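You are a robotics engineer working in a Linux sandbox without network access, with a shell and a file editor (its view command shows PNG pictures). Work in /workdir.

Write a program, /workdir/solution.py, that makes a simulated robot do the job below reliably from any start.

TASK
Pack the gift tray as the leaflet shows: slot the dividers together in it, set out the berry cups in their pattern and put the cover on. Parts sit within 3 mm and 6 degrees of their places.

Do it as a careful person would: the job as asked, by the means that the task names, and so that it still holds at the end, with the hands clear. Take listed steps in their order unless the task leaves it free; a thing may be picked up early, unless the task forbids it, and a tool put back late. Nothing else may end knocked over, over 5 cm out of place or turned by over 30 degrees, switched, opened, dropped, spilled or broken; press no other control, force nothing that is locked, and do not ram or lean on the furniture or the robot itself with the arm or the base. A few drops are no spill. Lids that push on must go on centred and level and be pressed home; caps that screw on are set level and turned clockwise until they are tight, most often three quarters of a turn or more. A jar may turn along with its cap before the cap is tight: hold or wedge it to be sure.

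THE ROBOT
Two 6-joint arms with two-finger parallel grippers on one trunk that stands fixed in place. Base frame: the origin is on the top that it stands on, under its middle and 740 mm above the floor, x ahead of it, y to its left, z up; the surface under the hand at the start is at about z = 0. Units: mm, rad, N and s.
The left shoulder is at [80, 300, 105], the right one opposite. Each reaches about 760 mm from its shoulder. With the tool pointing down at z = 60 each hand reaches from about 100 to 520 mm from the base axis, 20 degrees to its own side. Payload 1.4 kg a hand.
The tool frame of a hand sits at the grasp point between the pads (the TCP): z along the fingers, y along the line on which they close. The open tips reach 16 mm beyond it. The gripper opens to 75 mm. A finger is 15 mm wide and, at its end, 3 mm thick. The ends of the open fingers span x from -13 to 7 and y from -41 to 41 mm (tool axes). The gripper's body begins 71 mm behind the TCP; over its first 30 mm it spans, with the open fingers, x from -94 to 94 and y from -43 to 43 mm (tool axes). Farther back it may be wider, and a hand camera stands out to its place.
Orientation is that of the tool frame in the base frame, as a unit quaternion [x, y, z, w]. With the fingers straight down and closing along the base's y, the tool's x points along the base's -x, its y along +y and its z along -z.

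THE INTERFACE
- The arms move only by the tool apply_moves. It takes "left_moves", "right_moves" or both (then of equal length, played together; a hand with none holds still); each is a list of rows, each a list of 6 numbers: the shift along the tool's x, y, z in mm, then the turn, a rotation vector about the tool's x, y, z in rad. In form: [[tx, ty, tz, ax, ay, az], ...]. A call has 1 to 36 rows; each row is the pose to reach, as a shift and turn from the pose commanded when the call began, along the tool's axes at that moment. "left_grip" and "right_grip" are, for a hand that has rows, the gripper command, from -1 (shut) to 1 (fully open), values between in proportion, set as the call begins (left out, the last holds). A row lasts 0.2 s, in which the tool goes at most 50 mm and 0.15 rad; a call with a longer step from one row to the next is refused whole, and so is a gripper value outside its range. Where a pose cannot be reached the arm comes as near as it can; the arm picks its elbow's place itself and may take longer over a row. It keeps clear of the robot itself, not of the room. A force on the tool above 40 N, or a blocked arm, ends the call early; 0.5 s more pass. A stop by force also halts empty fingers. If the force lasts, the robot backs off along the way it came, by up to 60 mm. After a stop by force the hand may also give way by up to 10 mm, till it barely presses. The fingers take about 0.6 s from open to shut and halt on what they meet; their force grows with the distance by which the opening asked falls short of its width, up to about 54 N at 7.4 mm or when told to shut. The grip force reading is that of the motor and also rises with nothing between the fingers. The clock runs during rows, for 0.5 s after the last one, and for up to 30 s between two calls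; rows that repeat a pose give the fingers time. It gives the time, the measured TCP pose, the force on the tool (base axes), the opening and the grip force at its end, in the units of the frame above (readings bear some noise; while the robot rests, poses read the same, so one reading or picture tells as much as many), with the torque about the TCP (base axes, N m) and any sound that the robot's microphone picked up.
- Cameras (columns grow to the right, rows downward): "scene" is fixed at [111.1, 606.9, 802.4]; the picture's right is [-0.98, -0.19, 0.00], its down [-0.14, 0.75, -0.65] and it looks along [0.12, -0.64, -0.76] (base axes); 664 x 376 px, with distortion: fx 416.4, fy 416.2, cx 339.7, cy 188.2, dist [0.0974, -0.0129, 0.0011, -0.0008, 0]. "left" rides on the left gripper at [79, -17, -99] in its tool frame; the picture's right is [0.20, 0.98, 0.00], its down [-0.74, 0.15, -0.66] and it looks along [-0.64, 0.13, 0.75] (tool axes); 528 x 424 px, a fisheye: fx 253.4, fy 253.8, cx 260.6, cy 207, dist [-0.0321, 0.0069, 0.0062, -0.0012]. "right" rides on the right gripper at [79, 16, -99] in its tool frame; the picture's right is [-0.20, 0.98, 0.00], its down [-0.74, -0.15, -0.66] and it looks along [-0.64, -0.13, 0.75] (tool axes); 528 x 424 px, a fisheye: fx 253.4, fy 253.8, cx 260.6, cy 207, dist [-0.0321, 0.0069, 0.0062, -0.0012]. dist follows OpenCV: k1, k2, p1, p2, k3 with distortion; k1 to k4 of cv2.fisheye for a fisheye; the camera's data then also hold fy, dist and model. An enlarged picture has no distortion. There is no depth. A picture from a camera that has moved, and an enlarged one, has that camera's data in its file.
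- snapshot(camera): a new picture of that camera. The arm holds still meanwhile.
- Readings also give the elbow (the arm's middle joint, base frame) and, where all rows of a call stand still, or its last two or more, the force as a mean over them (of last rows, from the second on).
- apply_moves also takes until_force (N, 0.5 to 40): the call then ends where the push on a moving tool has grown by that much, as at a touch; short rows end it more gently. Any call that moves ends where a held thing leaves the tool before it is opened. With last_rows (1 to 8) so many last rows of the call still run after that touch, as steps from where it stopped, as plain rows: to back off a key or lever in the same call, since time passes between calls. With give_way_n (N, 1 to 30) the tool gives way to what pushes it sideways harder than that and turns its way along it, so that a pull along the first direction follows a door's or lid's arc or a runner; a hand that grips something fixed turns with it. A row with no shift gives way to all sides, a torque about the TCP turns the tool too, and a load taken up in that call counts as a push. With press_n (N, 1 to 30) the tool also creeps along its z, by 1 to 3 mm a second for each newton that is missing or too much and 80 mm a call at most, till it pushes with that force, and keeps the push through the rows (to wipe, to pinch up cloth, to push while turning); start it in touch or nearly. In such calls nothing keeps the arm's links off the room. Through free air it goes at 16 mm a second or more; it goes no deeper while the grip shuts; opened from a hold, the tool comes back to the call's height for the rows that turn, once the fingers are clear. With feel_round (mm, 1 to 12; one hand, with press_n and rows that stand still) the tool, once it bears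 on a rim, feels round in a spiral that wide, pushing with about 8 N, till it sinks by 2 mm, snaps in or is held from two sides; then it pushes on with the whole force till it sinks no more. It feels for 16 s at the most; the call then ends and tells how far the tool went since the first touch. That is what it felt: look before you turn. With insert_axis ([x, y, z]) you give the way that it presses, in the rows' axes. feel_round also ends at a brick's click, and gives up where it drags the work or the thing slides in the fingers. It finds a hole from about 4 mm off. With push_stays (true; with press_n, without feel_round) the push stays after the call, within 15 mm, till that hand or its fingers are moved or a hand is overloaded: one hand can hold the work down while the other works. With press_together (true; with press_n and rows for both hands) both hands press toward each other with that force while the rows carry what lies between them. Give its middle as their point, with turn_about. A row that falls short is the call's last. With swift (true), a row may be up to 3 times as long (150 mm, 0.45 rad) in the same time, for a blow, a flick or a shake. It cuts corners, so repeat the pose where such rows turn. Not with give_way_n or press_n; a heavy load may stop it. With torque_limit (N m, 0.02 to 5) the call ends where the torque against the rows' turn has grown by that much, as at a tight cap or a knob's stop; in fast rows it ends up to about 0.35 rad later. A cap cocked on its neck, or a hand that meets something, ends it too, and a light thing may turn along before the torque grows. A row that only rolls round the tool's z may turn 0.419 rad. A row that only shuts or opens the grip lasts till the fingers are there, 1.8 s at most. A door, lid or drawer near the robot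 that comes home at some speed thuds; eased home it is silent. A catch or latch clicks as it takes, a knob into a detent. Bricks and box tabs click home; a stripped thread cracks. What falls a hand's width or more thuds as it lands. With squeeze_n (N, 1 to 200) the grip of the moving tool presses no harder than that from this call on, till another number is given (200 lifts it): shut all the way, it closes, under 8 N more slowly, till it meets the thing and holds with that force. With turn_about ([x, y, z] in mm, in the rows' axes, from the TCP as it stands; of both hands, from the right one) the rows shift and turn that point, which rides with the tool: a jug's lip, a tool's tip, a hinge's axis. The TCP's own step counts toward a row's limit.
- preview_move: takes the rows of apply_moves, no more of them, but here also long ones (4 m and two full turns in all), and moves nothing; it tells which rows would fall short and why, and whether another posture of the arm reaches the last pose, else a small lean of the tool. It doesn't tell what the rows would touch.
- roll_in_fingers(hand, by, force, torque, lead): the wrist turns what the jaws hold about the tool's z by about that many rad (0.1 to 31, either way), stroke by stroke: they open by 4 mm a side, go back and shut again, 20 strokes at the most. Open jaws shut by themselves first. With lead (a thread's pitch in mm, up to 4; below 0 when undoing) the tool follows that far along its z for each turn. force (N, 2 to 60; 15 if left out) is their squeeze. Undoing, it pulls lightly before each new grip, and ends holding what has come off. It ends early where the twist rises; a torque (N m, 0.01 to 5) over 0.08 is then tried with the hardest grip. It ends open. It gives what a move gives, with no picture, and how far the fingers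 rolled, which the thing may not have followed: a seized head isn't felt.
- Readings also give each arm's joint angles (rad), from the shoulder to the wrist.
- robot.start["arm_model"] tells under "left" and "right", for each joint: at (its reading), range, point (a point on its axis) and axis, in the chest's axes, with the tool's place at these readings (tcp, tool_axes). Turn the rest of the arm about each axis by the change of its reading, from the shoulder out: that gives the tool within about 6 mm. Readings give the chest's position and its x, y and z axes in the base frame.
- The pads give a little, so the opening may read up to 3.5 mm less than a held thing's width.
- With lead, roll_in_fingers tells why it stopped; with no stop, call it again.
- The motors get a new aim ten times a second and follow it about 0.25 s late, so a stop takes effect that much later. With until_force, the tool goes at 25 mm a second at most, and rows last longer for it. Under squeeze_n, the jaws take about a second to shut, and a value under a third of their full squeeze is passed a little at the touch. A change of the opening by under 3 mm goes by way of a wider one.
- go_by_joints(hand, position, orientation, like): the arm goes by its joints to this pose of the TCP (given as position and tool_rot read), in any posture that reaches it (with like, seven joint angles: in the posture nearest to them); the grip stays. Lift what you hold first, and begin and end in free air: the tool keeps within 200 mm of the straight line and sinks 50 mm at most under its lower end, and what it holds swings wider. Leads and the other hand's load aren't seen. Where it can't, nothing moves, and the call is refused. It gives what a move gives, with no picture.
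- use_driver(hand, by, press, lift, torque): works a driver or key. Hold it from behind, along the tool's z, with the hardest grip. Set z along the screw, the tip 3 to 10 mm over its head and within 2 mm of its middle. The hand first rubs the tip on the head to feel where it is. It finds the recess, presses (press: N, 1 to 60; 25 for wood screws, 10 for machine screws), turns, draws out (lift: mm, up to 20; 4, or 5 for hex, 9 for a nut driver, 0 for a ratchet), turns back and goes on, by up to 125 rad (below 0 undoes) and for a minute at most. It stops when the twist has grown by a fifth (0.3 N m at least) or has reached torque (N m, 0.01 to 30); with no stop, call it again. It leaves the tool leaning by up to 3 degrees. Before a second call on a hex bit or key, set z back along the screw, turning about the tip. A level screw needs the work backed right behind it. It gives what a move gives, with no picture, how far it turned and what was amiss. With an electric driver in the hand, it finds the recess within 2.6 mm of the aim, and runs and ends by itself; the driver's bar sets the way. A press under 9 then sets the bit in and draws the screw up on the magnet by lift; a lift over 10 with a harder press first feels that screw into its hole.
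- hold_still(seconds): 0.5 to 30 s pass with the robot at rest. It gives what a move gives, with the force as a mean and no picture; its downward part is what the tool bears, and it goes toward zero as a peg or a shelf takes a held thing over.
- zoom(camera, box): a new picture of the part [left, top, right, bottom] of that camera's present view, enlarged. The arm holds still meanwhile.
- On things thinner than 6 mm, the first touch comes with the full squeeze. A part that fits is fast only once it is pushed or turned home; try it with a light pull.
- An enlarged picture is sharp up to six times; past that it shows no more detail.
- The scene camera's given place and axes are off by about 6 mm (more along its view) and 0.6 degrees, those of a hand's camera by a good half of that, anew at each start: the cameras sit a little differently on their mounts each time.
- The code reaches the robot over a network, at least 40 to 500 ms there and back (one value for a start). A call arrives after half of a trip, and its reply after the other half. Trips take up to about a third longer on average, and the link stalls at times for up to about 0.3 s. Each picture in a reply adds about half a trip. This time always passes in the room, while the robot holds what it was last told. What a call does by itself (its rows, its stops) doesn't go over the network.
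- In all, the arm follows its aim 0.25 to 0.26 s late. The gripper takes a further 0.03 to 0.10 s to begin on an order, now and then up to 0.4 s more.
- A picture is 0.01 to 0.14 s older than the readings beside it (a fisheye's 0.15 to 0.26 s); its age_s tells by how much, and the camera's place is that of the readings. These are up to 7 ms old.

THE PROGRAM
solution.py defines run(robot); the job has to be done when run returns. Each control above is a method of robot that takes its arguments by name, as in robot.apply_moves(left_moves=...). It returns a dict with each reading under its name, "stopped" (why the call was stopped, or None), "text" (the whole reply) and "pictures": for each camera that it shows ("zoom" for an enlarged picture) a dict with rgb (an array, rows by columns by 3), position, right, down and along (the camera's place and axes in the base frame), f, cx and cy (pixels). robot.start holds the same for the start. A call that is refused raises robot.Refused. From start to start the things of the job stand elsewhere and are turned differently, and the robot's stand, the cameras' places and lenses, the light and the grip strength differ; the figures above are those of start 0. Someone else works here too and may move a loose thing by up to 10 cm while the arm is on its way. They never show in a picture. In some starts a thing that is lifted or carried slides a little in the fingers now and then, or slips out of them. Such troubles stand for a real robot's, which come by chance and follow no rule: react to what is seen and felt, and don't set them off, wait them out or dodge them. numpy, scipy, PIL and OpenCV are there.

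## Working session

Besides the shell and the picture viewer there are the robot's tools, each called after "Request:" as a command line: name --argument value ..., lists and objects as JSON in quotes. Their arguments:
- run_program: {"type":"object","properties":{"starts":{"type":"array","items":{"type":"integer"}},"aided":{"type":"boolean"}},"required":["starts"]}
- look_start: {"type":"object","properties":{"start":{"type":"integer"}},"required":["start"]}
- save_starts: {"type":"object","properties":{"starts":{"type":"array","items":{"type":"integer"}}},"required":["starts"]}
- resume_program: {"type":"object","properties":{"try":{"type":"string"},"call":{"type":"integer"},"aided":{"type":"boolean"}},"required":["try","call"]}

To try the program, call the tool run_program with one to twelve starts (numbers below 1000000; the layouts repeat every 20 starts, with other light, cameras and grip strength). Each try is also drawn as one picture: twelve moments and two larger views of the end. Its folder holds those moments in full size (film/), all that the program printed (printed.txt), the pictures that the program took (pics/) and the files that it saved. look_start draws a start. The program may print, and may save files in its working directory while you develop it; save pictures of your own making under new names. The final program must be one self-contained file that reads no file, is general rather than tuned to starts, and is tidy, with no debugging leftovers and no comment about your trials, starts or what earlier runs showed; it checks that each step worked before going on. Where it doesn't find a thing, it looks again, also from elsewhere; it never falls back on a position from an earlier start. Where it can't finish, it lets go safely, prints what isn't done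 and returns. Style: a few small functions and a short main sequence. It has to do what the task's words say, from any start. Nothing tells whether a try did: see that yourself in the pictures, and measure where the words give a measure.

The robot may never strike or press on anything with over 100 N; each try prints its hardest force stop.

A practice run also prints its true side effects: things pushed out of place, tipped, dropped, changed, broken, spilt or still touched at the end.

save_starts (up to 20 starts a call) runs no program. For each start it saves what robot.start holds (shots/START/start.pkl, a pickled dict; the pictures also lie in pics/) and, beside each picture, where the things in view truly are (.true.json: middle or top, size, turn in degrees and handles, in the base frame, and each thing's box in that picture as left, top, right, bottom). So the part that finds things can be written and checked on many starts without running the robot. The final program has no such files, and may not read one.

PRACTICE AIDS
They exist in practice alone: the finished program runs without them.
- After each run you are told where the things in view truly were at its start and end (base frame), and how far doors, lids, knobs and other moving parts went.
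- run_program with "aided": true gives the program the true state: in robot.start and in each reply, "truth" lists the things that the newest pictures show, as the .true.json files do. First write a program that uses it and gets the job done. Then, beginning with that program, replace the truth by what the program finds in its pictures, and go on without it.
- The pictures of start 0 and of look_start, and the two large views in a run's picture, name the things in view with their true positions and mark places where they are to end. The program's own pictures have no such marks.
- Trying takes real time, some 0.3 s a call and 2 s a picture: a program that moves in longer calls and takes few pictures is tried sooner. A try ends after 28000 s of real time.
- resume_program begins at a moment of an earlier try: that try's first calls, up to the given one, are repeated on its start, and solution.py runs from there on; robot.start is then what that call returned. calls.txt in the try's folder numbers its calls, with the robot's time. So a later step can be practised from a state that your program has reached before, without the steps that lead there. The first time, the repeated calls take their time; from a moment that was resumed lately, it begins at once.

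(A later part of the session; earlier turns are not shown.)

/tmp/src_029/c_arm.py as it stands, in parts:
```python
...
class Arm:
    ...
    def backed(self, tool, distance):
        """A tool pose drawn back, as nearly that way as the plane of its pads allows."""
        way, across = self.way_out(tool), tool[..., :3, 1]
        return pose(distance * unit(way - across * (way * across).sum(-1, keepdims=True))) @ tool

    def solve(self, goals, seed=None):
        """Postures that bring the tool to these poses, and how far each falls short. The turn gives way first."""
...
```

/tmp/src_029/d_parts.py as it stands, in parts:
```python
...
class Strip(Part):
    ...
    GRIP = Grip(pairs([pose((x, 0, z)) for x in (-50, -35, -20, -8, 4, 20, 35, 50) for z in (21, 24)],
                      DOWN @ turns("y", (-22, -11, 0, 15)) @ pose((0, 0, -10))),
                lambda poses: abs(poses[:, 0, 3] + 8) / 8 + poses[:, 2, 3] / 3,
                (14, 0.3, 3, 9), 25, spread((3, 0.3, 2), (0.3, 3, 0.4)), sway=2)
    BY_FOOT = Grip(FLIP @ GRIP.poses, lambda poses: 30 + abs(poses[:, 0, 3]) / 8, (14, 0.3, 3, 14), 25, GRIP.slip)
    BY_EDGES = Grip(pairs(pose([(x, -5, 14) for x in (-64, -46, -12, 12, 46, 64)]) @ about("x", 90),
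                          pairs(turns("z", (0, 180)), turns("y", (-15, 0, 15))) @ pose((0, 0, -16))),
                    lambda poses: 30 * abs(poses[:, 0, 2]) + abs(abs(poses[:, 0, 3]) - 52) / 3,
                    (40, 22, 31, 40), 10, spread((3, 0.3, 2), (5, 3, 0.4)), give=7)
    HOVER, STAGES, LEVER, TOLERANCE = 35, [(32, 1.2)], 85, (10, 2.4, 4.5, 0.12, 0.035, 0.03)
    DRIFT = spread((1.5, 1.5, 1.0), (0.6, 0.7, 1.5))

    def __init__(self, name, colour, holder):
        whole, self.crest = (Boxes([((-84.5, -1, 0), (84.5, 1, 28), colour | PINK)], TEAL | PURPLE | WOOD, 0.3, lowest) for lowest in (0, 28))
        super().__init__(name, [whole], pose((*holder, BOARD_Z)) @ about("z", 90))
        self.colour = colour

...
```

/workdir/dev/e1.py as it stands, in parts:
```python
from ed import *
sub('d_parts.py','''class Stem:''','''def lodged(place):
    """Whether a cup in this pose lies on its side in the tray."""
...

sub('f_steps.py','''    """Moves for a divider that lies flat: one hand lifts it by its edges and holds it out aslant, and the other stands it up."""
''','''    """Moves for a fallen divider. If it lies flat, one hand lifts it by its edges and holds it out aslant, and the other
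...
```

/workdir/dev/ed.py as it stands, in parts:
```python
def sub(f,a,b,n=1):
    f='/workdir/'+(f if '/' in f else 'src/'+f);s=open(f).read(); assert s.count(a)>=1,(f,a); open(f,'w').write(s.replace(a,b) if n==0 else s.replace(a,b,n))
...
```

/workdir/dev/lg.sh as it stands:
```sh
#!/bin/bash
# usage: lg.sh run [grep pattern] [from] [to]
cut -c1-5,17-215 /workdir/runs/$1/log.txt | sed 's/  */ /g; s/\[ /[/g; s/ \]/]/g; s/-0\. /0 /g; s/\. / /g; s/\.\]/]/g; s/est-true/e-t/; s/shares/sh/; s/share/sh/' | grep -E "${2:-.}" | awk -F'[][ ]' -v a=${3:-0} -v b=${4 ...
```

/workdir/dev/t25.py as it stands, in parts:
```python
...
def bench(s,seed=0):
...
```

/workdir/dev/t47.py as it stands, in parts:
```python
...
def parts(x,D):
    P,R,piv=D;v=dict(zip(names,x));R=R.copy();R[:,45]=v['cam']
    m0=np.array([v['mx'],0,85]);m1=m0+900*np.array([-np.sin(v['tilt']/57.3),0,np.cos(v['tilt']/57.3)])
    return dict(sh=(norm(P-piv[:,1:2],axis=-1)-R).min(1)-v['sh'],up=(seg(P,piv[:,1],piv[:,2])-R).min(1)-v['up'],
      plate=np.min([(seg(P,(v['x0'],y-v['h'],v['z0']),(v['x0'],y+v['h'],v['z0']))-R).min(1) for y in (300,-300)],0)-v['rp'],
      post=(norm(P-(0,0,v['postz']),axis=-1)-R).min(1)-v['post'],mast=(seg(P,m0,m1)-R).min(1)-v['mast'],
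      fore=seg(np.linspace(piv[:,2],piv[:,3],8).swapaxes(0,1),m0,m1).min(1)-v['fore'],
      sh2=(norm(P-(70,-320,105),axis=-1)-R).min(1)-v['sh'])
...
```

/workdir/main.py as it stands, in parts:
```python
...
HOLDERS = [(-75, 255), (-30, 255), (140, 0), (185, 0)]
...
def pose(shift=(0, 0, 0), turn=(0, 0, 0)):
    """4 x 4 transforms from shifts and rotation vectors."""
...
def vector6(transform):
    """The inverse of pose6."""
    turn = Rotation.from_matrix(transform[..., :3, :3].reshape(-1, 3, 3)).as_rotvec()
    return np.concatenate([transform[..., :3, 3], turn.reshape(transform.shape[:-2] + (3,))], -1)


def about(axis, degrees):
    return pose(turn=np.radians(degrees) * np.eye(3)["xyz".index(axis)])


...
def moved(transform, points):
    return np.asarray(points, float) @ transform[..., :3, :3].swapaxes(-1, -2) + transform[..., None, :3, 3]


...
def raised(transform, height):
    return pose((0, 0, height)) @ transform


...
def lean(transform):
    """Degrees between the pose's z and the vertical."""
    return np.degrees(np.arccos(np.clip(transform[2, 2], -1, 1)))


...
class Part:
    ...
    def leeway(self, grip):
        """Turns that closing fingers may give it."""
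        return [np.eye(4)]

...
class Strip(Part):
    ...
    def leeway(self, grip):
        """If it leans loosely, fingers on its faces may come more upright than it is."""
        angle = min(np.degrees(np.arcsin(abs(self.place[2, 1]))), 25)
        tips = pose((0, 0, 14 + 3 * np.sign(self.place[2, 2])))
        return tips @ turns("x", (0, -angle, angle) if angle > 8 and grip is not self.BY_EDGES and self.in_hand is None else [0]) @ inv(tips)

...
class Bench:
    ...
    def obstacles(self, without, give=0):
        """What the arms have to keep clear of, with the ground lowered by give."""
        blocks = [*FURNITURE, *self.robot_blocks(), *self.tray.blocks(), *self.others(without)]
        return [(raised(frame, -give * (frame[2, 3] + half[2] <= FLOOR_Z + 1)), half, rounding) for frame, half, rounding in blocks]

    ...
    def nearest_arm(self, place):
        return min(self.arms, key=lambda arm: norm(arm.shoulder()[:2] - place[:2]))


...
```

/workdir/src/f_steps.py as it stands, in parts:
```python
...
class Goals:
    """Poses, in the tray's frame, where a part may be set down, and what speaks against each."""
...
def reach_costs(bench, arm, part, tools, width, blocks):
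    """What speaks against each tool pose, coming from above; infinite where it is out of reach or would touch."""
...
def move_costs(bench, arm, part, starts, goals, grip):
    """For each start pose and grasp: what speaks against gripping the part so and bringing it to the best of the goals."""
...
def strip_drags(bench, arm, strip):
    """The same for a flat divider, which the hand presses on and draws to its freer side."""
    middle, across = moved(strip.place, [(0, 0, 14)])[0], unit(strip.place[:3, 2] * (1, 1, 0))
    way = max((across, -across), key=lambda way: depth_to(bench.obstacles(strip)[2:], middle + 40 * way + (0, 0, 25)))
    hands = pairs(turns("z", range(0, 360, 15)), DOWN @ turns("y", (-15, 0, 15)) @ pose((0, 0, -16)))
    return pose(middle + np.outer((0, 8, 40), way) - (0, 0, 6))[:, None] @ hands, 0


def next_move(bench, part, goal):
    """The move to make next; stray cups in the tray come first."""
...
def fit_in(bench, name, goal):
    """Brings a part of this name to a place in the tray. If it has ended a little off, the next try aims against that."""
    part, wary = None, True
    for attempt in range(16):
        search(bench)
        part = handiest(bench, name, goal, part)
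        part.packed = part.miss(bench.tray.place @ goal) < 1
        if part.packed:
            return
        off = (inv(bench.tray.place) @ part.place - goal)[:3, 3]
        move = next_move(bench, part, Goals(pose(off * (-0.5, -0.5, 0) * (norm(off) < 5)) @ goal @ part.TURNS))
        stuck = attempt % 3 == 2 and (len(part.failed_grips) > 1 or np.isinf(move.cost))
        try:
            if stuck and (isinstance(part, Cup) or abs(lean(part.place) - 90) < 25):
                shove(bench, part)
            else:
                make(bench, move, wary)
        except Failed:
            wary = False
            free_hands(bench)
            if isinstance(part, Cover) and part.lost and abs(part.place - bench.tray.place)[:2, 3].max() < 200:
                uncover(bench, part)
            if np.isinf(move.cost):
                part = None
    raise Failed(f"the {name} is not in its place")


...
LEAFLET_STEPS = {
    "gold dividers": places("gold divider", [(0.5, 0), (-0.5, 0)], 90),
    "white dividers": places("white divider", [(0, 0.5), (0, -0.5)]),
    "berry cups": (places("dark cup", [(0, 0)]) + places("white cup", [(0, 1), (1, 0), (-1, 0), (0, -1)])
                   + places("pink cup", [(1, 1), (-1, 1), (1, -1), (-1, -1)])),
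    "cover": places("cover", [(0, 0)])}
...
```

```bash
cd /workdir; cat src/e_bench.py; cat dev/t75.py; cat dev/t25.py
```

```text
# ---------------------------------------------------------------- keeping clear

def hand_balls(width, camera):
    """Balls (x, y, z, radius) that fill the gripper and the way along which its tips close, in the tool's frame."""
    finger = [(4, 14.5, 1.5), (-3, 14.5, 1.5), (4, 0, 2.3), (-7, 0, 2.3), (-17, 0, 2.3), (4, -14, 3.3), (-10, -14, 3.3),
              (-23, -14, 3.3), (2, -33, 7), (-16, -33, 7), (-34, -33, 7), (0, -52, 10), (-28, -52, 10), (-54, -54, 10), (-87, -68, 10)]
    return np.array([(x, s * (width / 2 + r), z, r) for x, z, r in finger for s in (-1, 1)]
                    + [(x, s * max(width / 2 - inward, 0), z, r) for x, z, r in finger[:2] for inward in (3.5, 8.5) for s in (-1, 1)]
                    + [(x, y, -86, 16) for x in (-5, -40, -75) for y in np.linspace(-1, 1, 4) * max(30, 11 + width / 2)]
                    + [(-44, 0, -130, 32), (-44, 0, -180, 32), (45, 0, -110, 15), (*camera + (4, 0, -7), 23)])


def depth_to(blocks, points):
    """How far each point is from the nearest of these blocks."""
    least = np.full(points.shape[:-1], np.inf)
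    for frame, half, rounding in blocks:
        beyond = abs((points - frame[:3, 3]) @ frame[:3, :3]) - half
        least = np.minimum(least, norm(np.maximum(beyond, 0), axis=-1) + np.minimum(beyond.max(-1), 0) - rounding)
    return least


LEAFLET = pose((228, 10, 0)) @ about("y", 27)
FURNITURE = [block((-2000, -2000, -100), (2000, 2000, 0)), block(*BOARD), *(block(*box) for box in HOLDER_BLOCKS), block((0, -225, 0), (4, 225, 300), 0, LEAFLET),
             block((-900, -900, 0), (900, -640, 900)), block((430, -900, 0), (900, 900, 900))]
MAST = rod(np.array([5, 0, 85]), np.array([-290, 0, 950]), 25)
BODY = [MAST, block((-15, -15, 0), (15, 15, 45), 35), *(block((25, y - 100, 0), (95, y + 100, 5)) for y in (-300, 300)),
        *(block((60, y, low), (60, y, 105), radius) for y in (-300, 300) for low, radius in ((0, 40), (105, 58)))]
GUARDED = [MAST, block((-30, -30, 0), (30, 30, 90), 8), *(block((29, y - 105, 0), (94, y + 105, 62)) for y in (-300, 300))]
HOUSING = block((-30, -36, -25), (47, 36, 50), 4)
LAYER = block((-400, -700, 0), (400, 700, 100))


class Bench:
    """The arms and the parts, and moves that keep clear of them."""

    def __init__(self, robot, stand, parts):
        self.arms = [Arm(robot, side, stand) for side in SIDES]
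        self.arms[0].partner, self.arms[1].partner = self.arms[::-1]
        self.tray, self.parts = Tray(), parts

    def robot_blocks(self):
        """The robot's mast and its arms' feet."""
        left, right = (arm.shoulder() * (1, 1, 0) for arm in self.arms)
        stand = pose((left + right) / 2, (0, 0, np.arctan2((right - left)[0], (left - right)[1]))) @ pose((-60, 0, 0))
        return [(stand @ frame, half, rounding) for frame, half, rounding in BODY]

    def others(self, without):
        return [b for part in self.parts if part is not without and not part.lost for b in part.blocks()]

    def obstacles(self, without, give=0):
        """What the arms have to keep clear of, with the ground lowered by give."""
        blocks = [*FURNITURE, *self.robot_blocks(), *self.tray.blocks(), *self.others(without)]
        return [(raised(frame, -give * (frame[2, 3] + half[2] <= FLOOR_Z + 1)), half, rounding) for frame, half, rounding in blocks]

    def arm_blocks(self, arm, posture):
        """An arm in this posture; its hand in detail if it holds out a divider."""
        tool, _, pivots = arm.truly(posture)
        hand = [block(ball[:3], ball[:3], ball[3] + 10, tool) for ball in hand_balls(arm.width, arm.lens[:3, 3])] if arm.offers else []
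        return [rod(*pivots[1:3], 50), rod(*pivots[2:4], 50), *(hand or [block((-80, -45, -200), (90, 45, 0), 25, tool)])]

    def waiting(self, arm):
        """The posture in which an arm waits while the other works."""
        aside = np.array([(yaw, *FOLDED) for yaw in (-0.9, -0.6, -0.3, 0)])
        return arm.joints if arm.offers else aside[np.minimum(self.clearance(arm, aside, FURNITURE), 70).argmax()]

    def clearance(self, arm, postures, blocks, width=None):
        """For each posture, the least distance between these blocks and the forearm, the hand and its load."""
        tool, _, pivots = arm.truly(postures)
        balls = hand_balls(width or arm.width, arm.lens[:3, 3])
        if arm.load and not width:
            balls = np.vstack([balls, arm.load.balls(arm.load.in_hand)])
        points = np.concatenate([moved(tool, balls[:, :3]), pivots[:, 2:5], pivots[:, 2:4].mean(1, keepdims=True)], 1)
        return (depth_to(blocks, points) - np.r_[balls[:, 3], 60, 55, 55, 45]).min(1)

    def room(self, arm, postures, blocks, width=None):
        """The same, and also to the arm's own shoulder and to where the robot, going by its readings, stops the hand short of its body."""
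        balls = hand_balls(width or arm.width, arm.lens[:3, 3])
        tool, axes, pivots = arm.truly(postures)
        along = unit(pivots[:, 2] - pivots[:, 1])
        housed = (moved(tool, balls[:, :3]) - pivots[:, 1:2]) @ np.stack([np.cross(axes[:, 1], along), axes[:, 1], along], -1)
        tool, _, pivots = arm.chain(postures)
        points, upper_arm = moved(tool, balls[:, :3]), np.linspace(pivots[:, 1:2], pivots[:, 2:3], 6)
        guard = np.min([depth_to(GUARDED, points), *(norm(points - centre, axis=-1) - radius for centre, radius in zip(upper_arm, (48, 39, 39)))], 0)
        own = np.minimum(depth_to([HOUSING], housed) - balls[:, 3], guard - 13 - 0.6 * balls[:, 3])
        return np.minimum(self.clearance(arm, postures, blocks, width), own.min(1))

    def travel(self, arm, goal):
        """Goes to a posture, straight or up and over, whichever keeps clearer and above the loose things."""
        ends = np.array([arm.joints, goal])
        tools, ways = arm.truly(ends)[0], [ends]
        blocks = self.obstacles(arm.load) + self.arm_blocks(arm.partner, arm.partner.joints)
        for height in (100, 125, 150, 180, 220):
            lifted = tools.copy()
            lifted[:, 2, 3] = np.maximum(tools[:, 2, 3], height)
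            ways.append(np.insert(ends, 1, arm.solve(lifted, ends)[0], 0))

        def cost(way):
            rows = np.array(arm.paced(way, 12, 0.1))
            return (np.maximum(22 - self.room(arm, rows, blocks), 0) ** 3
                    + 20 * np.clip(5 - self.clearance(arm, rows, [LAYER]), 0, 40) + 60).sum()
        arm.droop = np.zeros(6)
        return arm.follow(np.repeat(min(ways, key=cost)[1:], 2, 0)[:-1])

    def use(self, arm):
        """Swings the other arm out of the way, unless it holds something out to this one."""
        other = arm.partner
        if abs(self.waiting(other) - other.joints).max() > 0.1:
            self.travel(other, self.waiting(other))

    def view(self, arm, target, heading):
        """Takes a picture of a place, from the side at this heading if that is clear and near at hand."""
        goals = pose((*target[:2], 30)) @ pairs(turns("z", range(0, 360, 15)), DOWN @ turns("y", range(-45, 31, 15))) @ pose((-10, 0, -135))
        postures, short = arm.solve(goals)
        aside = (goals @ arm.lens)[:, :2, 3] - target[:2] - 110 * np.array([np.cos(heading), np.sin(heading)])
        cost = (short + np.maximum(25 - self.room(arm, postures, self.obstacles(arm.load) + [LAYER]), 0) * 5
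                + 8 * abs(postures - arm.joints).max(1) + 60 * goals[:, 2, 2] + 0.25 * norm(aside, axis=1))
        self.use(arm)
        self.travel(arm, postures[cost.argmin()])
        return self.look(arm)

    def look(self, arm):
        """Takes a picture, and notes whether the tray is where it was."""
        picture, place = arm.look(self.tray, all(part.packed or isinstance(part, Cover) for part in self.parts))
        self.move_tray(place)
        if picture.shares[1] > 0.25 or self.tray.covers(arm.tool):
            self.tray.lost = picture.shares[1] <= 0.25
        return picture

    def move_tray(self, place):
        """Corrects the tray's place. What lies in it goes along."""
        for part in filter(self.tray.holds, self.parts):
            part.place = place @ inv(self.tray.place) @ part.place
        self.tray.place = place

    def in_view(self, picture, part):
        """Whether a good deal of the part would show in the picture."""
        points = part.balls(part.place)[:, :3]
        sight = np.linspace(points, picture.camera[:3, 3], 20)
        return ((picture.labels_on(points) > 0) & (depth_to(self.others(part), sight).min(0) > 0)).mean() > 0.5

    def nearest_arm(self, place):
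        return min(self.arms, key=lambda arm: norm(arm.shoulder()[:2] - place[:2]))
# planner: strips leaning on their holders
from t25 import *
for s in map(int,sys.argv[1:]):
    b=bench(s)
    for k in range(4):
      for sign in (1,-1):
        for ang in (52,128):
            S=b.parts[k];keep=S.place;hx,hy=HOLDERS[k]
            mid=pose((hx+sign*14.3,hy,21.7))@about('y',-sign*52)@about('z',90)@pose((0,0,-14))
            S.place=mid if ang==52 else mid@S.FLIP
            t0=time.time();m=next_move(b,S,Goals(LEAFLET_STEPS['gold dividers' if k<2 else 'white dividers'][0][1]@S.TURNS))
            g={id(S.GRIP):'GRIP',id(S.BY_FOOT):'FOOT',id(S.BY_EDGES):'EDGES'}.get(id(m.grip),'?')
            print(s,k,sign,'lean %.0f'%lean(S.place),m.part.name,g,'cost %.0f'%m.cost,len(m.goals.poses),'tilt %.0f'%(180-lean(m.part.place@m.turn@m.grasp)),'%.1fs'%(time.time()-t0),flush=True);S.place=keep
# offline planner: whole job with teleporting pick/put
from view import *
import time, main
class R: pass
def bench(s,seed=0):
    d=pickle.load(open(f'/workdir/shots/{s}/start.pkl','rb'));r=R();r.start=d;o,T=truth(s)
    S=[Strip("gold divider", GOLD, at) for at in HOLDERS[:2]] + [Strip("white divider", WHITE, at) for at in HOLDERS[2:]]
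    C=[Cup("dark cup", DARK)] + [Cup(name, colour) for name, colour in [("white cup", WHITE), ("pink cup", PINK)] * 4]
    t=[t for t in T if 'cover' in t['name']][0];cov=Cover();cov.place=pose((*t['at'][:2],12))@about('z',t['yaw']);cov.lost=False
    TC=[t for t in T if 'cup' in t['name']];np.random.RandomState(seed).shuffle(TC)
    for c,t in zip(C,TC):
        c.lost=False;c.place=cup_poses(*t['at'][:2])[0]
        x,y=t['at'][:2];yaw=-90 if y<-385 else 0 if x>215 else 180
        if t['tilt']>30: c.place=cup_poses(*t['at'][:2])[0]@about('z',yaw)@pose((0,0,20))@about('y',t['tilt'])@pose((0,0,-22))
    b=Bench(r,pose(-o),S+[cov]+C[:len(TC)])
    for a in b.arms:
        aside = np.array([(yaw, -0.3, 1.9, 1.35, np.pi / 2, 0) for yaw in (-0.9, -0.6, -0.3, 0)]);a.joints=aside[np.minimum(b.clearance(a, aside, FURNITURE), 70).argmax()]
    return b
out=[]
def pick(b,m,w):
    arm,part,grasp=m.arm,m.part,m.grasp;part.place=part.place@m.turn;arm.hold=m.grip
    if np.isinf(m.cost): out.append('NOREACH');raise Failed('x')
    arm.load=part;part.in_hand=m.in_hand
    out.append(('' if m.grip is part.GRIP else '*')+'%s%s%.0f'%(part.name[0]+part.name.split()[-1][0],arm.side[0].upper(),(180-lean(part.place@grasp))*np.sign((part.place@grasp)[2,0]+1e-3)));arm.c=m.cost
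def put(b,arm,goals):
    part=arm.load;costs = goal_costs(b, arm, part, goals, arm.hold, inv(part.in_hand))
    goal=goals.poses[costs.argmin()];tl=180-lean(goal@inv(part.in_hand));arm.c-=goals.costs[costs.argmin()]
    part.place = b.tray.place @ goal
    if 5 < lean(goal) < 45: part.place = cup_poses(*part.place[:2, 3])[0]
    out[-1]+=('' if b.tray.covers(goal) else '>%.0f(%d,%d,lean %.0f)'%(tl,*goal[:2,3],lean(goal)))+('!%.0f'%arm.c if arm.c>25 else '');arm.load=part.in_hand=None
def shove(b,cup):
    s,e=best_shove(b,b.nearest_arm(cup.place[:3,3]),cup);d=unit((e-s)[:3,3]);cup.place=pose(45*d)@cup.place;out.append('SHOVE%.0f   '%np.degrees(np.arctan2(d[1],d[0])))
main.shove=shove;main.search=lambda b:[setattr(p,'lost',False) for p in b.parts]
main.pick=pick;main.put=put
if __name__=='__main__':
  for s in map(int,sys.argv[1:]) if sys.argv[1:] else range(20):
    b=bench(s);out.clear();t0=time.time()
    for jobs in LEAFLET_STEPS.values():
        for name,goal in jobs:
            if all(p.packed for p in b.parts if p.name==name): continue
            try: fit_in(b,name,goal)
            except Failed as e: out.append('FAIL '+str(e))
    print('%2d'%s,len(out),*out,'%.0fs'%(time.time()-t0),flush=True)
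```

```bash
cd /workdir; cp -r src /tmp/src_030; dev/lg.sh 030_start2007 'FIND|PICK|PUT|DROP|SHOVE|UNCOVER|HANDOVER|THREAD|DONE|FAILED|NOT HOME|INSPECT|!!|END' | cut -c1-150 | head -60; dev/lg.sh 030_start2021 'SHOVE|FAILED' | cut -c1-150 | head; cat dev/ed.py
```

```text
[28 PICK gold divider [-30 255 12 0 0 90] 2 goals cost 16 left tilt 0
[40 DROP gold divider 0.04 4 [-25 241 49 3 3 97]
[49 FIND gold divider ok lean 89 [-22 243.7 19.8 68.7 71.8 78] e-t [-0.09 0.36 0.03] tilt 90 yaw -83.0
[49 PICK gold divider [-22 244 20 69 72 78] 20 goals cost 95 left OTHERGRIP tilt 5
[60 HANDOVER
[63 PICK gold divider [-58 -179 101 45 0 -0] 52 goals cost 65 right tilt 46
[78 PUT gold divider 52 right tilt 46
[90 PICK gold divider [14 -134 12 0 0 -0] 2 goals cost 16 left tilt 0
[101 PUT gold divider 2 left tilt 0
[110 THREAD True looks 1
[116 DONE gold divider [28.5 0] 0.22
[116 PICK gold divider [-75 255 12 0 0 90] 2 goals cost 16 left tilt 0
[126 DROP gold divider 0.5 8 [-45 126 57 8 0 -0]
[127 !! apply_moves stopped in row 23 (left hand): the held thing left the tool; the commanded pose is now the measured one ['heard: thud']
[136 FIND gold divider ok lean 90 [-45.7 131.5 12.8 -0.3 -126.8 127.5] e-t [-0.79 -0.48 -0.15] tilt 90 yaw 180.0
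[136 PICK gold divider [-46 132 13 0 -127 128] 2 goals cost inf left tilt 90
[136 FAILED no hand can reach the gold divider
[142 FIND gold divider ok lean 89 [-45.9 131.4 13.2 89.2 -0.3 -0.2] e-t [-0.99 -0.55 0.36] tilt 90 yaw 180.0
[142 SHOVE gold divider [-46 131 13 89 0 -0]
[158 FIND gold divider ok lean 90 [-45.6 137.1 12.8 89.6 0.1 -0] e-t [-0.58 0.05 -0.07] tilt 90 yaw -180.0
[158 PICK gold divider [-46 137 13 90 0 -0] 20 goals cost 103 left OTHERGRIP tilt 0
[170 HANDOVER
[173 PICK gold divider [-57 -179 97 45 0 -0] 52 goals cost 65 right tilt 46
[188 PUT gold divider 52 right tilt 46
[202 PICK gold divider [15 -135 12 0 0 -0] 2 goals cost 16 left tilt 0
[213 PUT gold divider 2 left tilt 0
[220 THREAD True looks 1
[226 DONE gold divider [-28.5 0] 0.05
[230 INSPECT True
[230 PICK white divider [140 0 12 0 0 90] 2 goals cost 16 left tilt 0
[242 DROP white divider 0.0 -8 [140 -2 42 -6 7 -90]
[251 FIND white divider ok lean 134 [137.8 -2.7 32.7 -100.1 -100 42.8] e-t [0.74 0.25 -0.04] tilt 134 yaw -90.0
[251 PICK white divider [138 -3 33 -100 -100 43] 2 goals cost inf left tilt 130
[251 FAILED no hand can reach the white divider
[257 FIND white divider ok lean 134 [137.8 -2.8 32.5 -100.3 -100 42.8] e-t [0.73 0.22 -0.23] tilt 134 yaw -90.0
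[257 PICK white divider [185 0 12 0 0 90] 2 goals cost 16 left tilt 0
[272 DROP white divider 0.0 8 [182 5 44 6 6 90]
[281 FIND white divider ok lean 126 [188.9 5.6 29 94.7 94.8 48.1] e-t [1.25 -0.42 -1.21] tilt 129 yaw -90.0
[281 PICK white divider [189 6 29 95 95 48] 52 goals cost 111 left OTHERGRIP ROLLED tilt 29
[291 PUT white divider 52 left tilt 28
[309 FIND white divider ok lean 90 [104.9 148.9 14.1 0.3 127.2 126.6] e-t [-0.01 -0.12 1.02] tilt 90 yaw -1.0
[309 PICK white divider [105 149 14 0 127 127] 20 goals cost 100 left OTHERGRIP tilt 0
[320 HANDOVER
[321 !! apply_moves stopped in row 10 (left hand): the held thing left the tool; the commanded pose is now the measured one []
[323 FAILED the white divider is not in the hand
[329 FIND white divider ok lean 90 [121 145.3 12.8 1.3 126.7 126.6] e-t [0.28 0.26 -0.17] tilt 90 yaw -1.0
[329 PICK white divider [121 145 13 1 127 127] 20 goals cost 103 left OTHERGRIP tilt 0
[340 HANDOVER
[343 PICK white divider [-58 -179 68 45 8 19] 52 goals cost 66 right tilt 45
[359 PUT white divider 52 right tilt 46
[367 PICK white divider [14 -135 12 0 0 -0] 2 goals cost 16 left tilt 0
[378 PUT white divider 2 left tilt 0
[386 THREAD True looks 1
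[392 DONE white divider [0 28.5] 0.12
[392 PICK white divider [138 -3 32 -100 -100 43] 2 goals cost inf left tilt 130
[392 FAILED no hand can reach the white divider
[398 FIND white divider ok lean 133 [137.8 -2.7 32.3 -99.7 -99.4 43.5] e-t [0.54 0.26 0.8] tilt 133 yaw -90.0
[398 PICK white divider [138 -3 32 -100 -99 44] 2 goals cost inf left tilt 129
[398 FAILED no hand can reach the white divider
[404 FIND white divider ok lean 133 [137.7 -2.8 32.5 -99.7 -99.4 43.4] e-t [0.47 0.2 0.96] tilt 133 yaw -90.0
[122 SHOVE gold divider [-80 -2 18 68 70 71]
def sub(f,a,b,n=1):
    f='/workdir/'+(f if '/' in f else 'src/'+f);s=open(f).read(); assert s.count(a)>=1,(f,a); open(f,'w').write(s.replace(a,b) if n==0 else s.replace(a,b,n))
def between(f,a,b,new):
    f='/workdir/'+(f if '/' in f else 'src/'+f);s=open(f).read(); i=s.index(a); j=s.index(b,i) if b else len(s); open(f,'w').write(s[:i]+new+s[j:])
```

```bash
cd /workdir/dev; cat > t89.py <<'E'
from t25 import *
s=int(sys.argv[1]);b=bench(s)
S=b.parts[2];hx,hy=HOLDERS[2];b.parts[3].place=pose((0,28.5,17))
for ang in (46,60):
    low=136-12/np.tan(np.radians(90-ang))-6
    S.place=pose((low,hy,12.7))@about('y',ang)@about('z',90)@S.FLIP
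    print(np.round(vector6(S.place)[:3],1),lean(S.place))
    for arm in b.arms:
      for k,roll in enumerate(S.leeway(S.BY_FOOT)):
        tools=((S.place@S.TURNS@roll)[:,None]@S.BY_FOOT.poses).reshape(-1,4,4)
        down=tools[:,2,2]<-0.55
        if not down.any(): print(arm.side,k,'none down');continue
        tools=tools[down];low_,short=arm.solve(tools)
        ok=short<0.5
        hi,sh2=arm.solve(arm.backed(tools,S.HOVER),low_)
        room=b.room(arm,low_,b.obstacles(S),14)
        print(arm.side,k,len(tools),'tilt %.0f'%(180-lean(tools[len(tools)//2+2])),'reach',ok.sum(),'min short %.1f'%short.min(),'hover',(ok&(sh2<.5)).sum(),'room',np.round(room[ok].max(),1) if ok.any() else None)
E
python mk.py; python t89.py 3; python t89.py 7; sed -n 1,196p ../src/c_arm.py
```

```text
[137.7   0.   32.2] 134.0
left 0 128 tilt 46 reach 0 min short 50.9 hover 0 room None
left 1 64 tilt 21 reach 0 min short 33.9 hover 0 room None
left 2 64 tilt 21 reach 0 min short 46.5 hover 0 room None
right 0 128 tilt 46 reach 0 min short 21.9 hover 0 room None
right 1 64 tilt 21 reach 2 min short 0.1 hover 0 room 6.4
right 2 64 tilt 21 reach 11 min short 0.0 hover 0 room 9.7
[133.5   0.   26.7] 120.00000000000001
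left 0 none down
left 1 64 tilt 35 reach 0 min short 39.0 hover 0 room None
left 2 64 tilt 35 reach 0 min short 60.5 hover 0 room None
right 0 none down
right 1 64 tilt 35 reach 0 min short 12.3 hover 0 room None
right 2 64 tilt 35 reach 0 min short 10.6 hover 0 room None
[137.7   0.   32.2] 134.0
left 0 128 tilt 46 reach 0 min short 20.8 hover 0 room None
left 1 64 tilt 21 reach 16 min short 0.0 hover 0 room 9.7
left 2 64 tilt 21 reach 8 min short 0.0 hover 0 room 9.2
right 0 128 tilt 46 reach 0 min short 35.4 hover 0 room None
right 1 64 tilt 21 reach 0 min short 34.0 hover 0 room None
right 2 64 tilt 21 reach 0 min short 21.1 hover 0 room None
[133.5   0.   26.7] 120.00000000000001
left 0 none down
left 1 64 tilt 35 reach 0 min short 9.8 hover 0 room None
left 2 64 tilt 35 reach 0 min short 11.7 hover 0 room None
right 0 none down
right 1 64 tilt 35 reach 0 min short 40.0 hover 0 room None
right 2 64 tilt 35 reach 0 min short 27.5 hover 0 room None


# ---------------------------------------------------------------- arms

SIDES, JOINTS = ("left", "right"), [0, 1, 3, 4, 5, 6]
FOLDED = (-0.3, 1.9, 1.35, np.pi / 2, 0)
FRICTION = np.array([5, 12, 10, 8, 7, 8]) / 1000
STAND, OFFSET, SAG, PLAY, LOCAL, TOOL = (slice(k, k + 6) for k in range(0, 36, 6))
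DOUBT = np.concatenate([(25, 25, 3, 0.01, 0.01, 0.06), [0.05] * 6, [0.02] * 6, [0.002] * 6, [0.002] * 6, [1.5] * 3, [0.005] * 3])


class Arm:
    """One arm: its corrected kinematics, its camera and its moves."""

    def __init__(self, robot, side, stand):
        self.robot, self.side, self.stand = robot, side, stand
        model = {key: np.array(value, float) for key, value in robot.start["arm_model"][side].items()}
        chest = robot.start["chest position"]
        self.zero, self.limits = model["at"][JOINTS], model["range"][JOINTS].T + [[0.04], [-0.04]]
        self.axes, self.pivots = unit(model["axis"][JOINTS]), model["point"][JOINTS] + chest
        self.twists = np.zeros((6, 4, 4))
        self.twists[:, :3, :3], self.twists[:, :3, 3] = np.cross(np.eye(3), self.axes[:, None]), np.cross(self.pivots, self.axes)
        self.end = pose(model["tcp"] + chest, Rotation.from_matrix(model["tool_axes"].T).as_rotvec())
        self.errors, self.cov = np.zeros(36), np.diag(DOUBT ** 2)
        self.joints, self.slack, self.droop = self.zero, np.zeros(6), np.zeros(6)
        self.aim = self.partner = self.load = self.hold = None
        self.note(robot.start)
        picture, self.cast = Picture(robot.start["pictures"][side]), no_cast()
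        self.lens = inv(self.reading) @ picture.camera
        self.find_fingertips(picture, spread(3.5, 0.35), (18, 10, 6, 3, 2))

    def find_fingertips(self, picture, cov, reaches):
        """Corrects the camera's place on the gripper."""
        x, _, shares = fit([(picture, Fingertips(self.width), lambda x: inv(self.lens @ pose6(x)))], np.zeros(6), cov, reaches)
        if shares[0] > 0.6:
            self.lens = self.lens @ pose6(x)

    def chain(self, joints):
        """The tool, the joints' axes and their pivots in the base frame, as the readings have it."""
        turns = (joints - self.zero)[..., None, None]
        steps = np.eye(4) + np.sin(turns) * self.twists + (1 - np.cos(turns)) * (self.twists @ self.twists)
        links = np.stack(list(itertools.accumulate(np.moveaxis(steps, -3, 0), np.matmul)), -3)
        axes, pivots = (np.einsum("...kij,kj->...ki", links[..., :3, :3], v) for v in (self.axes, self.pivots))
        return links[..., 5, :, :] @ self.end, axes, pivots + links[..., :3, 3]

    def truly(self, joints, errors=None):
        """The same in the board's frame, as they truly lie."""
        errors = self.errors if errors is None else errors
        tool, axes, pivots = self.chain(joints)
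        lever = (tool[..., :3, 3] - 110 * tool[..., :3, 2])[..., None, :] - pivots
        weight = np.cross(axes, lever)[..., 2] / 300
        tool, axes, pivots = self.chain(joints + errors[..., OFFSET] + errors[..., LOCAL]
                                        + errors[..., SAG] * weight + errors[..., PLAY] * self.slack)
        stand = pose6(errors[..., STAND]) @ self.stand
        return stand @ tool @ pose6(errors[..., TOOL]), axes @ stand[..., :3, :3].swapaxes(-1, -2), moved(stand, pivots)

    @property
    def tool(self):
        return self.truly(self.joints)[0]

    @property
    def offers(self):
        """Whether it holds a part that the other hand has to take over."""
        return self.load is not None and self.hold is Strip.BY_EDGES

    def shoulder(self):
        return self.truly(self.joints)[2][0]

    def way_out(self, tool):
        """The way up from a tool pose, which slants outward where the shoulder overhangs."""
        out = (tool[..., :3, 3] - self.shoulder()) * (1, 1, 0)
        return (0, 0, 1) + 0.7 * unit(out) * (norm(out, axis=-1, keepdims=True) < 115)

    def backed(self, tool, distance):
        """A tool pose drawn back, as nearly that way as the plane of its pads allows."""
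        way, across = self.way_out(tool), tool[..., :3, 1]
        return pose(distance * unit(way - across * (way * across).sum(-1, keepdims=True))) @ tool

    def solve(self, goals, seed=None):
        """Postures that bring the tool to these poses, and how far each falls short. The turn gives way first."""
        if seed is None:
            x, y, _ = (moved(inv(self.stand), goals[:, :3, 3]) - self.pivots[0]).T
            seed = np.c_[np.arctan2(y, x) * self.axes[0, 2], np.tile((0.4, 1.2, 1.2, np.pi / 2, 0), (len(goals), 1))]
        joints, weights = seed + np.zeros((len(goals), 6)), np.repeat([1, 60], 3)
        for _ in range(14):
            tool, axes, pivots = self.truly(joints)
            miss = gap(goals, tool) * weights
            if abs(miss).max() < 0.02:
                break
            slopes = np.concatenate([np.cross(axes, tool[:, None, :3, 3] - pivots), axes], -1) * weights
            for _ in range(2):
                step = np.linalg.solve(slopes @ slopes.swapaxes(1, 2) + 20 * np.eye(6), slopes @ miss[..., None])[..., 0]
                slopes[(joints <= self.limits[0]) & (step < 0) | (joints >= self.limits[1]) & (step > 0)] = 0
            joints = np.clip(joints + step / np.maximum(1, abs(step).max(1, keepdims=True) / 0.5), *self.limits)
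        return joints, norm(miss, axis=1)

    def note(self, reply):
        """Takes in the readings of a reply."""
        joints = np.array(reply[self.side + "_joint angles"])[JOINTS]
        change, self.joints = joints - self.joints, joints
        self.slack = np.clip(self.slack + change / 0.003, -1, 1)
        keep = np.ones(36)
        keep[LOCAL] = np.exp(-abs(change) / 0.5 - 0.01)
        self.errors = self.errors * keep
        self.cov = self.cov * np.outer(keep, keep) + np.diag(DOUBT ** 2 * (1 - keep ** 2))
        self.width = reply[self.side + "_width"]
        self.reading = pose(reply[self.side + "_position"], Rotation.from_quat(reply[self.side + "_tool_rot"]).as_rotvec())

    def look(self, tray, milky):
        """Takes a picture and corrects the arm's model by the board and the tray in it. Returns it and the tray's place."""
        picture, place = Picture(self.robot.snapshot(camera=self.side)["pictures"][self.side], self.cast, milky), tray.place
        hide_gripper(picture, self.lens, self.width)

        def board_seen(x):
            return inv(self.truly(self.joints, x[..., :36])[0] @ self.lens)
        views = [(picture, LANDMARKS, board_seen), (picture, tray.shapes[0], lambda x: board_seen(x) @ tray.place @ pose6(x[..., 36:]))]
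        mean, doubt = np.r_[self.errors, np.zeros(6)], block_diag(self.cov, tray.DRIFT)
        for reaches in ((6, 3, 2), (20, 12, 6, 3, 2), (60, 40, 20, 12, 6, 3, 2))[int(self.cov[0, 0] == DOUBT[0] ** 2) * 2:]:
            x, cov, shares = fit(views, mean, doubt, reaches)
            picture.shares = np.multiply(shares, 1.8 if milky else 1)
            if sum(picture.shares) > 0.35 * np.count_nonzero(picture.shares) > 0 and (x - mean) @ np.linalg.solve(doubt, x - mean) < 70:
                self.errors, self.cov, place = x[:36], cov[:36, :36], place @ pose6(x[36:])
                break
        else:
            picture.shares = [0, 0]
        picture.camera = self.tool @ self.lens
        return picture, place

    def play(self, rows, **options):
        """Sends rows in calls of at most 36. Tells whether they all ran."""
        if self.aim is None:
            self.aim, here = self.joints, self.chain(self.joints)[0]
            with contextlib.suppress(self.robot.Refused):
                self.robot.go_by_joints(hand=self.side, position=here[:3, 3].tolist(),
                                        orientation=Rotation.from_matrix(here[:3, :3]).as_quat().tolist())
        aims = self.paced([self.aim, *rows], 48, 0.145)
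        for first in range(0, len(aims), 36):
            batch = np.array(aims[first:first + 36])
            moves = vector6(inv(self.chain(self.aim)[0]) @ self.chain(batch)[0])
            reply = self.robot.apply_moves(**{self.side + "_moves": moves.tolist()}, **options)
            self.note(reply)
            self.aim = batch[-1]
            if reply["stopped"] or "out of reach" in reply["text"]:
                self.aim = self.partner.aim = None
                return False
        return True

    def paced(self, postures, step, turn):
        """The way through these postures in rows of at most this step and turn."""
        rows = []
        for a, b in zip(postures, postures[1:]):
            tools = self.chain(np.linspace(a, b, 9))[0]
            strides = 8 * norm(gap(tools[1:], tools[:-1]).reshape(8, 2, 3), axis=2) / (step, turn)
            rows += list(np.linspace(a, b, int(strides.max()) + 2)[1:])
        return rows

    def follow(self, postures):
        """Moves through postures. The aim leads each joint by its friction, and lets that lead go at the end."""
        reached, lead, rows = self.joints, 0, []
        for row in self.paced([self.joints, *postures], 35, 0.12):
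            moving = abs(row - reached) > 0.0012
            lead = np.where(moving, np.sign(row - reached) * FRICTION, lead)
            reached = np.where(moving, row, reached)
            rows.append(reached + lead)
        return self.play(np.array([*rows, rows[-1], reached]) + self.droop)

    def glide(self, goal, step=10, sway=None):
        """Moves the tool along a straight line, or in a zigzag that sways by this shift to either side of it."""
        start = self.tool
        shift, turn = gap(goal, start).reshape(2, 3)
        shares = np.linspace(0, 1, int(max(norm(shift) / step, norm(turn) / 0.06)) + 2)[1:, None]
        line = pose(start[:3, 3] + shares * shift, shares * turn) @ pose(turn=vector6(start)[3:])
        if np.any(sway):
            line[:-1, :3, 3] += np.outer((-1) ** np.arange(len(line) - 1), sway)
            line = np.repeat(line, 2, 0)
        return self.follow(self.solve(line, self.joints)[0])

    def off_by(self, goal, lever):
        """How far the tool is from a pose; turns count by this lever."""
        return norm(gap(goal, self.tool) * (1, 1, 0.5, lever / 2, lever / 2, lever))

    def settle(self, goal, within, lever=40):
        """Glides to a pose and trims till the tool is there, learning how far the joints droop. Tells whether it got near."""
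        for trim in range(5):
            miss = self.off_by(goal, lever)
            if miss < within or miss > 6 and trim > 1 or not self.glide(goal):
                break
            self.droop = np.clip(0.6 * self.droop + 0.4 * (self.aim - self.joints), -0.015, 0.015)
        return self.off_by(goal, lever) < within + 2.5

    def grip(self, width, squeeze=200):
        """Sets the opening. A stop halts the fingers, so they are told again."""
        for _ in range(2):
            if self.play([self.joints if self.aim is None else self.aim], squeeze_n=squeeze,
                         **{self.side + "_grip": float(np.clip(width / 37.5 - 1, -1, 1))}):
                break
```

```bash
cd /workdir/dev; python - <<'E'
from ed import *
sub('f_steps.py','if stuck and (isinstance(part, Cup) or abs(lean(part.place) - 90) < 25):','if stuck and (isinstance(part, Cup) or abs(lean(part.place) - 90) < 60):')
sub('f_steps.py','"""The same for a flat divider, which','"""The same for a fallen divider, which')
E
python mk.py; cat > t90.py <<'E'
from t25 import *
for s in (3,7):
  b=bench(s)
  for k in (2,3):
    S=b.parts[k];keep=S.place;hx,hy=HOLDERS[k]
    for sign in (1,-1):
      for ang in (46,60):
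        low=hx-sign*(10+12/np.tan(np.radians(90-ang)))
        S.place=pose((low,hy,12.7))@about('y',sign*ang)@about('z',90)@S.FLIP
        arm=b.nearest_arm(S.place[:3,3]);strokes,costs=strip_drags(b,arm,S)
        costs=costs+sum(reach_costs(b,arm,S,t,1,b.obstacles(S,12)) for t in strokes)
        foot=min(move_costs(b,a,S,S.place@S.TURNS@r,Goals(pose((0,200,12))@raised(about('x',35)@S.FLIP,1)@S.TURNS),S.BY_FOOT).min() for a in b.arms for r in S.leeway(S.BY_FOOT))
        print(s,k,sign,ang,'drag %.0f'%costs.min(),np.round((strokes[2,0]-strokes[0,0])[:3,3]),'foot %.0f'%foot,flush=True)
    S.place=keep
  S=b.parts[2];b.parts[3].place=pose((0,28.5,17))
  for x in (112,118,160):
    S.place=pose((x-14,0,13))@about('y',90)@about('z',90)
    m=next_move(b,S,Goals(LEAFLET_STEPS['white dividers'][1][1]@S.TURNS));print('flat',x,m.cost)
E
python t90.py; cat x5.py
```

```text
3 2 1 46 drag 9 [40.  0.  0.] foot inf
3 2 1 60 drag 9 [40.  0.  0.] foot inf
3 2 -1 46 drag 8 [-40.   0.   0.] foot 43
3 2 -1 60 drag 9 [-40.   0.   0.] foot 49
3 3 1 46 drag 9 [40.  0.  0.] foot inf
3 3 1 60 drag 10 [40.  0.  0.] foot inf
3 3 -1 46 drag 9 [-40.   0.   0.] foot 43
3 3 -1 60 drag 10 [-40.   0.   0.] foot 49
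flat 112 inf
flat 118 inf
flat 160 110.81419842942475
7 2 1 46 drag 9 [40.  0.  0.] foot inf
7 2 1 60 drag 9 [40.  0.  0.] foot inf
7 2 -1 46 drag 8 [-40.   0.   0.] foot 43
7 2 -1 60 drag 9 [-40.   0.   0.] foot 50
7 3 1 46 drag 9 [40.  0.  0.] foot inf
7 3 1 60 drag 10 [40.  0.  0.] foot inf
7 3 -1 46 drag 10 [-40.   0.   0.] foot 44
7 3 -1 60 drag 10 [-40.   0.   0.] foot 50
flat 112 inf
flat 118 inf
flat 160 110.66119210082574

# experiment (starts >= 2000): let go of each divider in mid-air once, mostly just above its holders
_trial4 = trial
def trial(robot):
    start = int(_os.getcwd().split('start')[-1]); rng = np.random.RandomState(start)
    if start < 2000: return _trial4(robot)
    def put1(bench, arm, goals):
        part = arm.load
        if hasattr(part, 'dropped') or not isinstance(part, Strip): return _put0(bench, arm, goals)
        part.dropped = True
        goal = bench.tray.place @ goals.poses[goal_costs(bench, arm, part, goals, arm.hold, inv(part.in_hand)).argmin()]
        u, roll = rng.choice([0, 0, 0, 0.04, 0.1, 0.5, 1.0]), rng.choice([-4, 4, -8, 8])
        d = gap(goal, part.place); at = pose(part.place[:3, 3] * (1, 1, 0) + u * d[:3] * (1, 1, 0) + (*rng.normal(0, 3, 2), rng.uniform(55, 75) if u > 0.05 else rng.uniform(32, 55)), (0, 0, u * d[5])) @ pose(turn=vector6(part.place)[3:]) @ about('x', roll)
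        say('DROP', part.name, u, roll, v6(at).round())
        if u > 0.05: bench.travel(arm, arm.solve((at @ inv(part.in_hand))[None], arm.joints)[0][0])
        else: arm.glide(at @ inv(part.in_hand))
        arm.grip(12)
        arm.hold = Strip.GRIP
        check_grip(arm)
    globals()['put'] = put1
    del LEAFLET_STEPS['berry cups'], LEAFLET_STEPS['cover']
    _run(robot)
```

```bash
cd /workdir/dev; python - <<'E'
from ed import *
sub('d_parts.py','(40, 22, 31, 40), 10,','(36, 22, 31, 40), 10,')
E
python mk.py; grep -n "HOLDER" ../src/a_geometry.py ../src/b_picture.py | head -5; python - <<'E'
from t25 import *
for s in (3,7):
  b=bench(s);S=b.parts[2];b.parts[3].place=pose((0,28.5,17))
  for x in (116,118,120):
    S.place=pose((x-14,0,13))@about('y',90)@about('z',90)
    m=next_move(b,S,Goals(LEAFLET_STEPS['white dividers'][1][1]@S.TURNS));print('flat',x,m.cost)
E
python mk.py dev x4.py x5.py
```

```text
../src/a_geometry.py:25:HOLDERS = [(-75, 255), (-30, 255), (140, 0), (185, 0)]
../src/a_geometry.py:26:HOLDER_BLOCKS = [((x - 9.3, y + end - 8, BOARD_Z), (x + 9.3, y + end + 8, BOARD_Z + 12)) for x, y in HOLDERS for end in (-62, 62)]
../src/b_picture.py:196:LANDMARKS = Boxes([(*MAT, TEAL)] + [(*box, GOLD) for box in HOLDER_BLOCKS], WOOD)
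flat 116 inf
flat 118 inf
flat 120 110.90263510952454
flat 116 inf
flat 118 inf
flat 120 110.60145605779314
```

```bash
cd /workdir/dev; python - <<'E'
from t25 import *
b=bench(7);S=b.parts[0];b.parts[1].place=pose((28.5,0,17))@about('z',90)
for y in (126,131,137):
    S.place=pose((-46,y,13))@about('x',90)
    m=next_move(b,S,Goals(LEAFLET_STEPS['gold dividers'][1][1]@S.TURNS));print('flat',y,moved(S.place,[(0,0,14)]).round(),m.cost)
E
```

```text
flat 126 [[-46. 112.  13.]] inf
flat 131 [[-46. 117.  13.]] inf
flat 137 [[-46. 123.  13.]] 102.06272890220687
```

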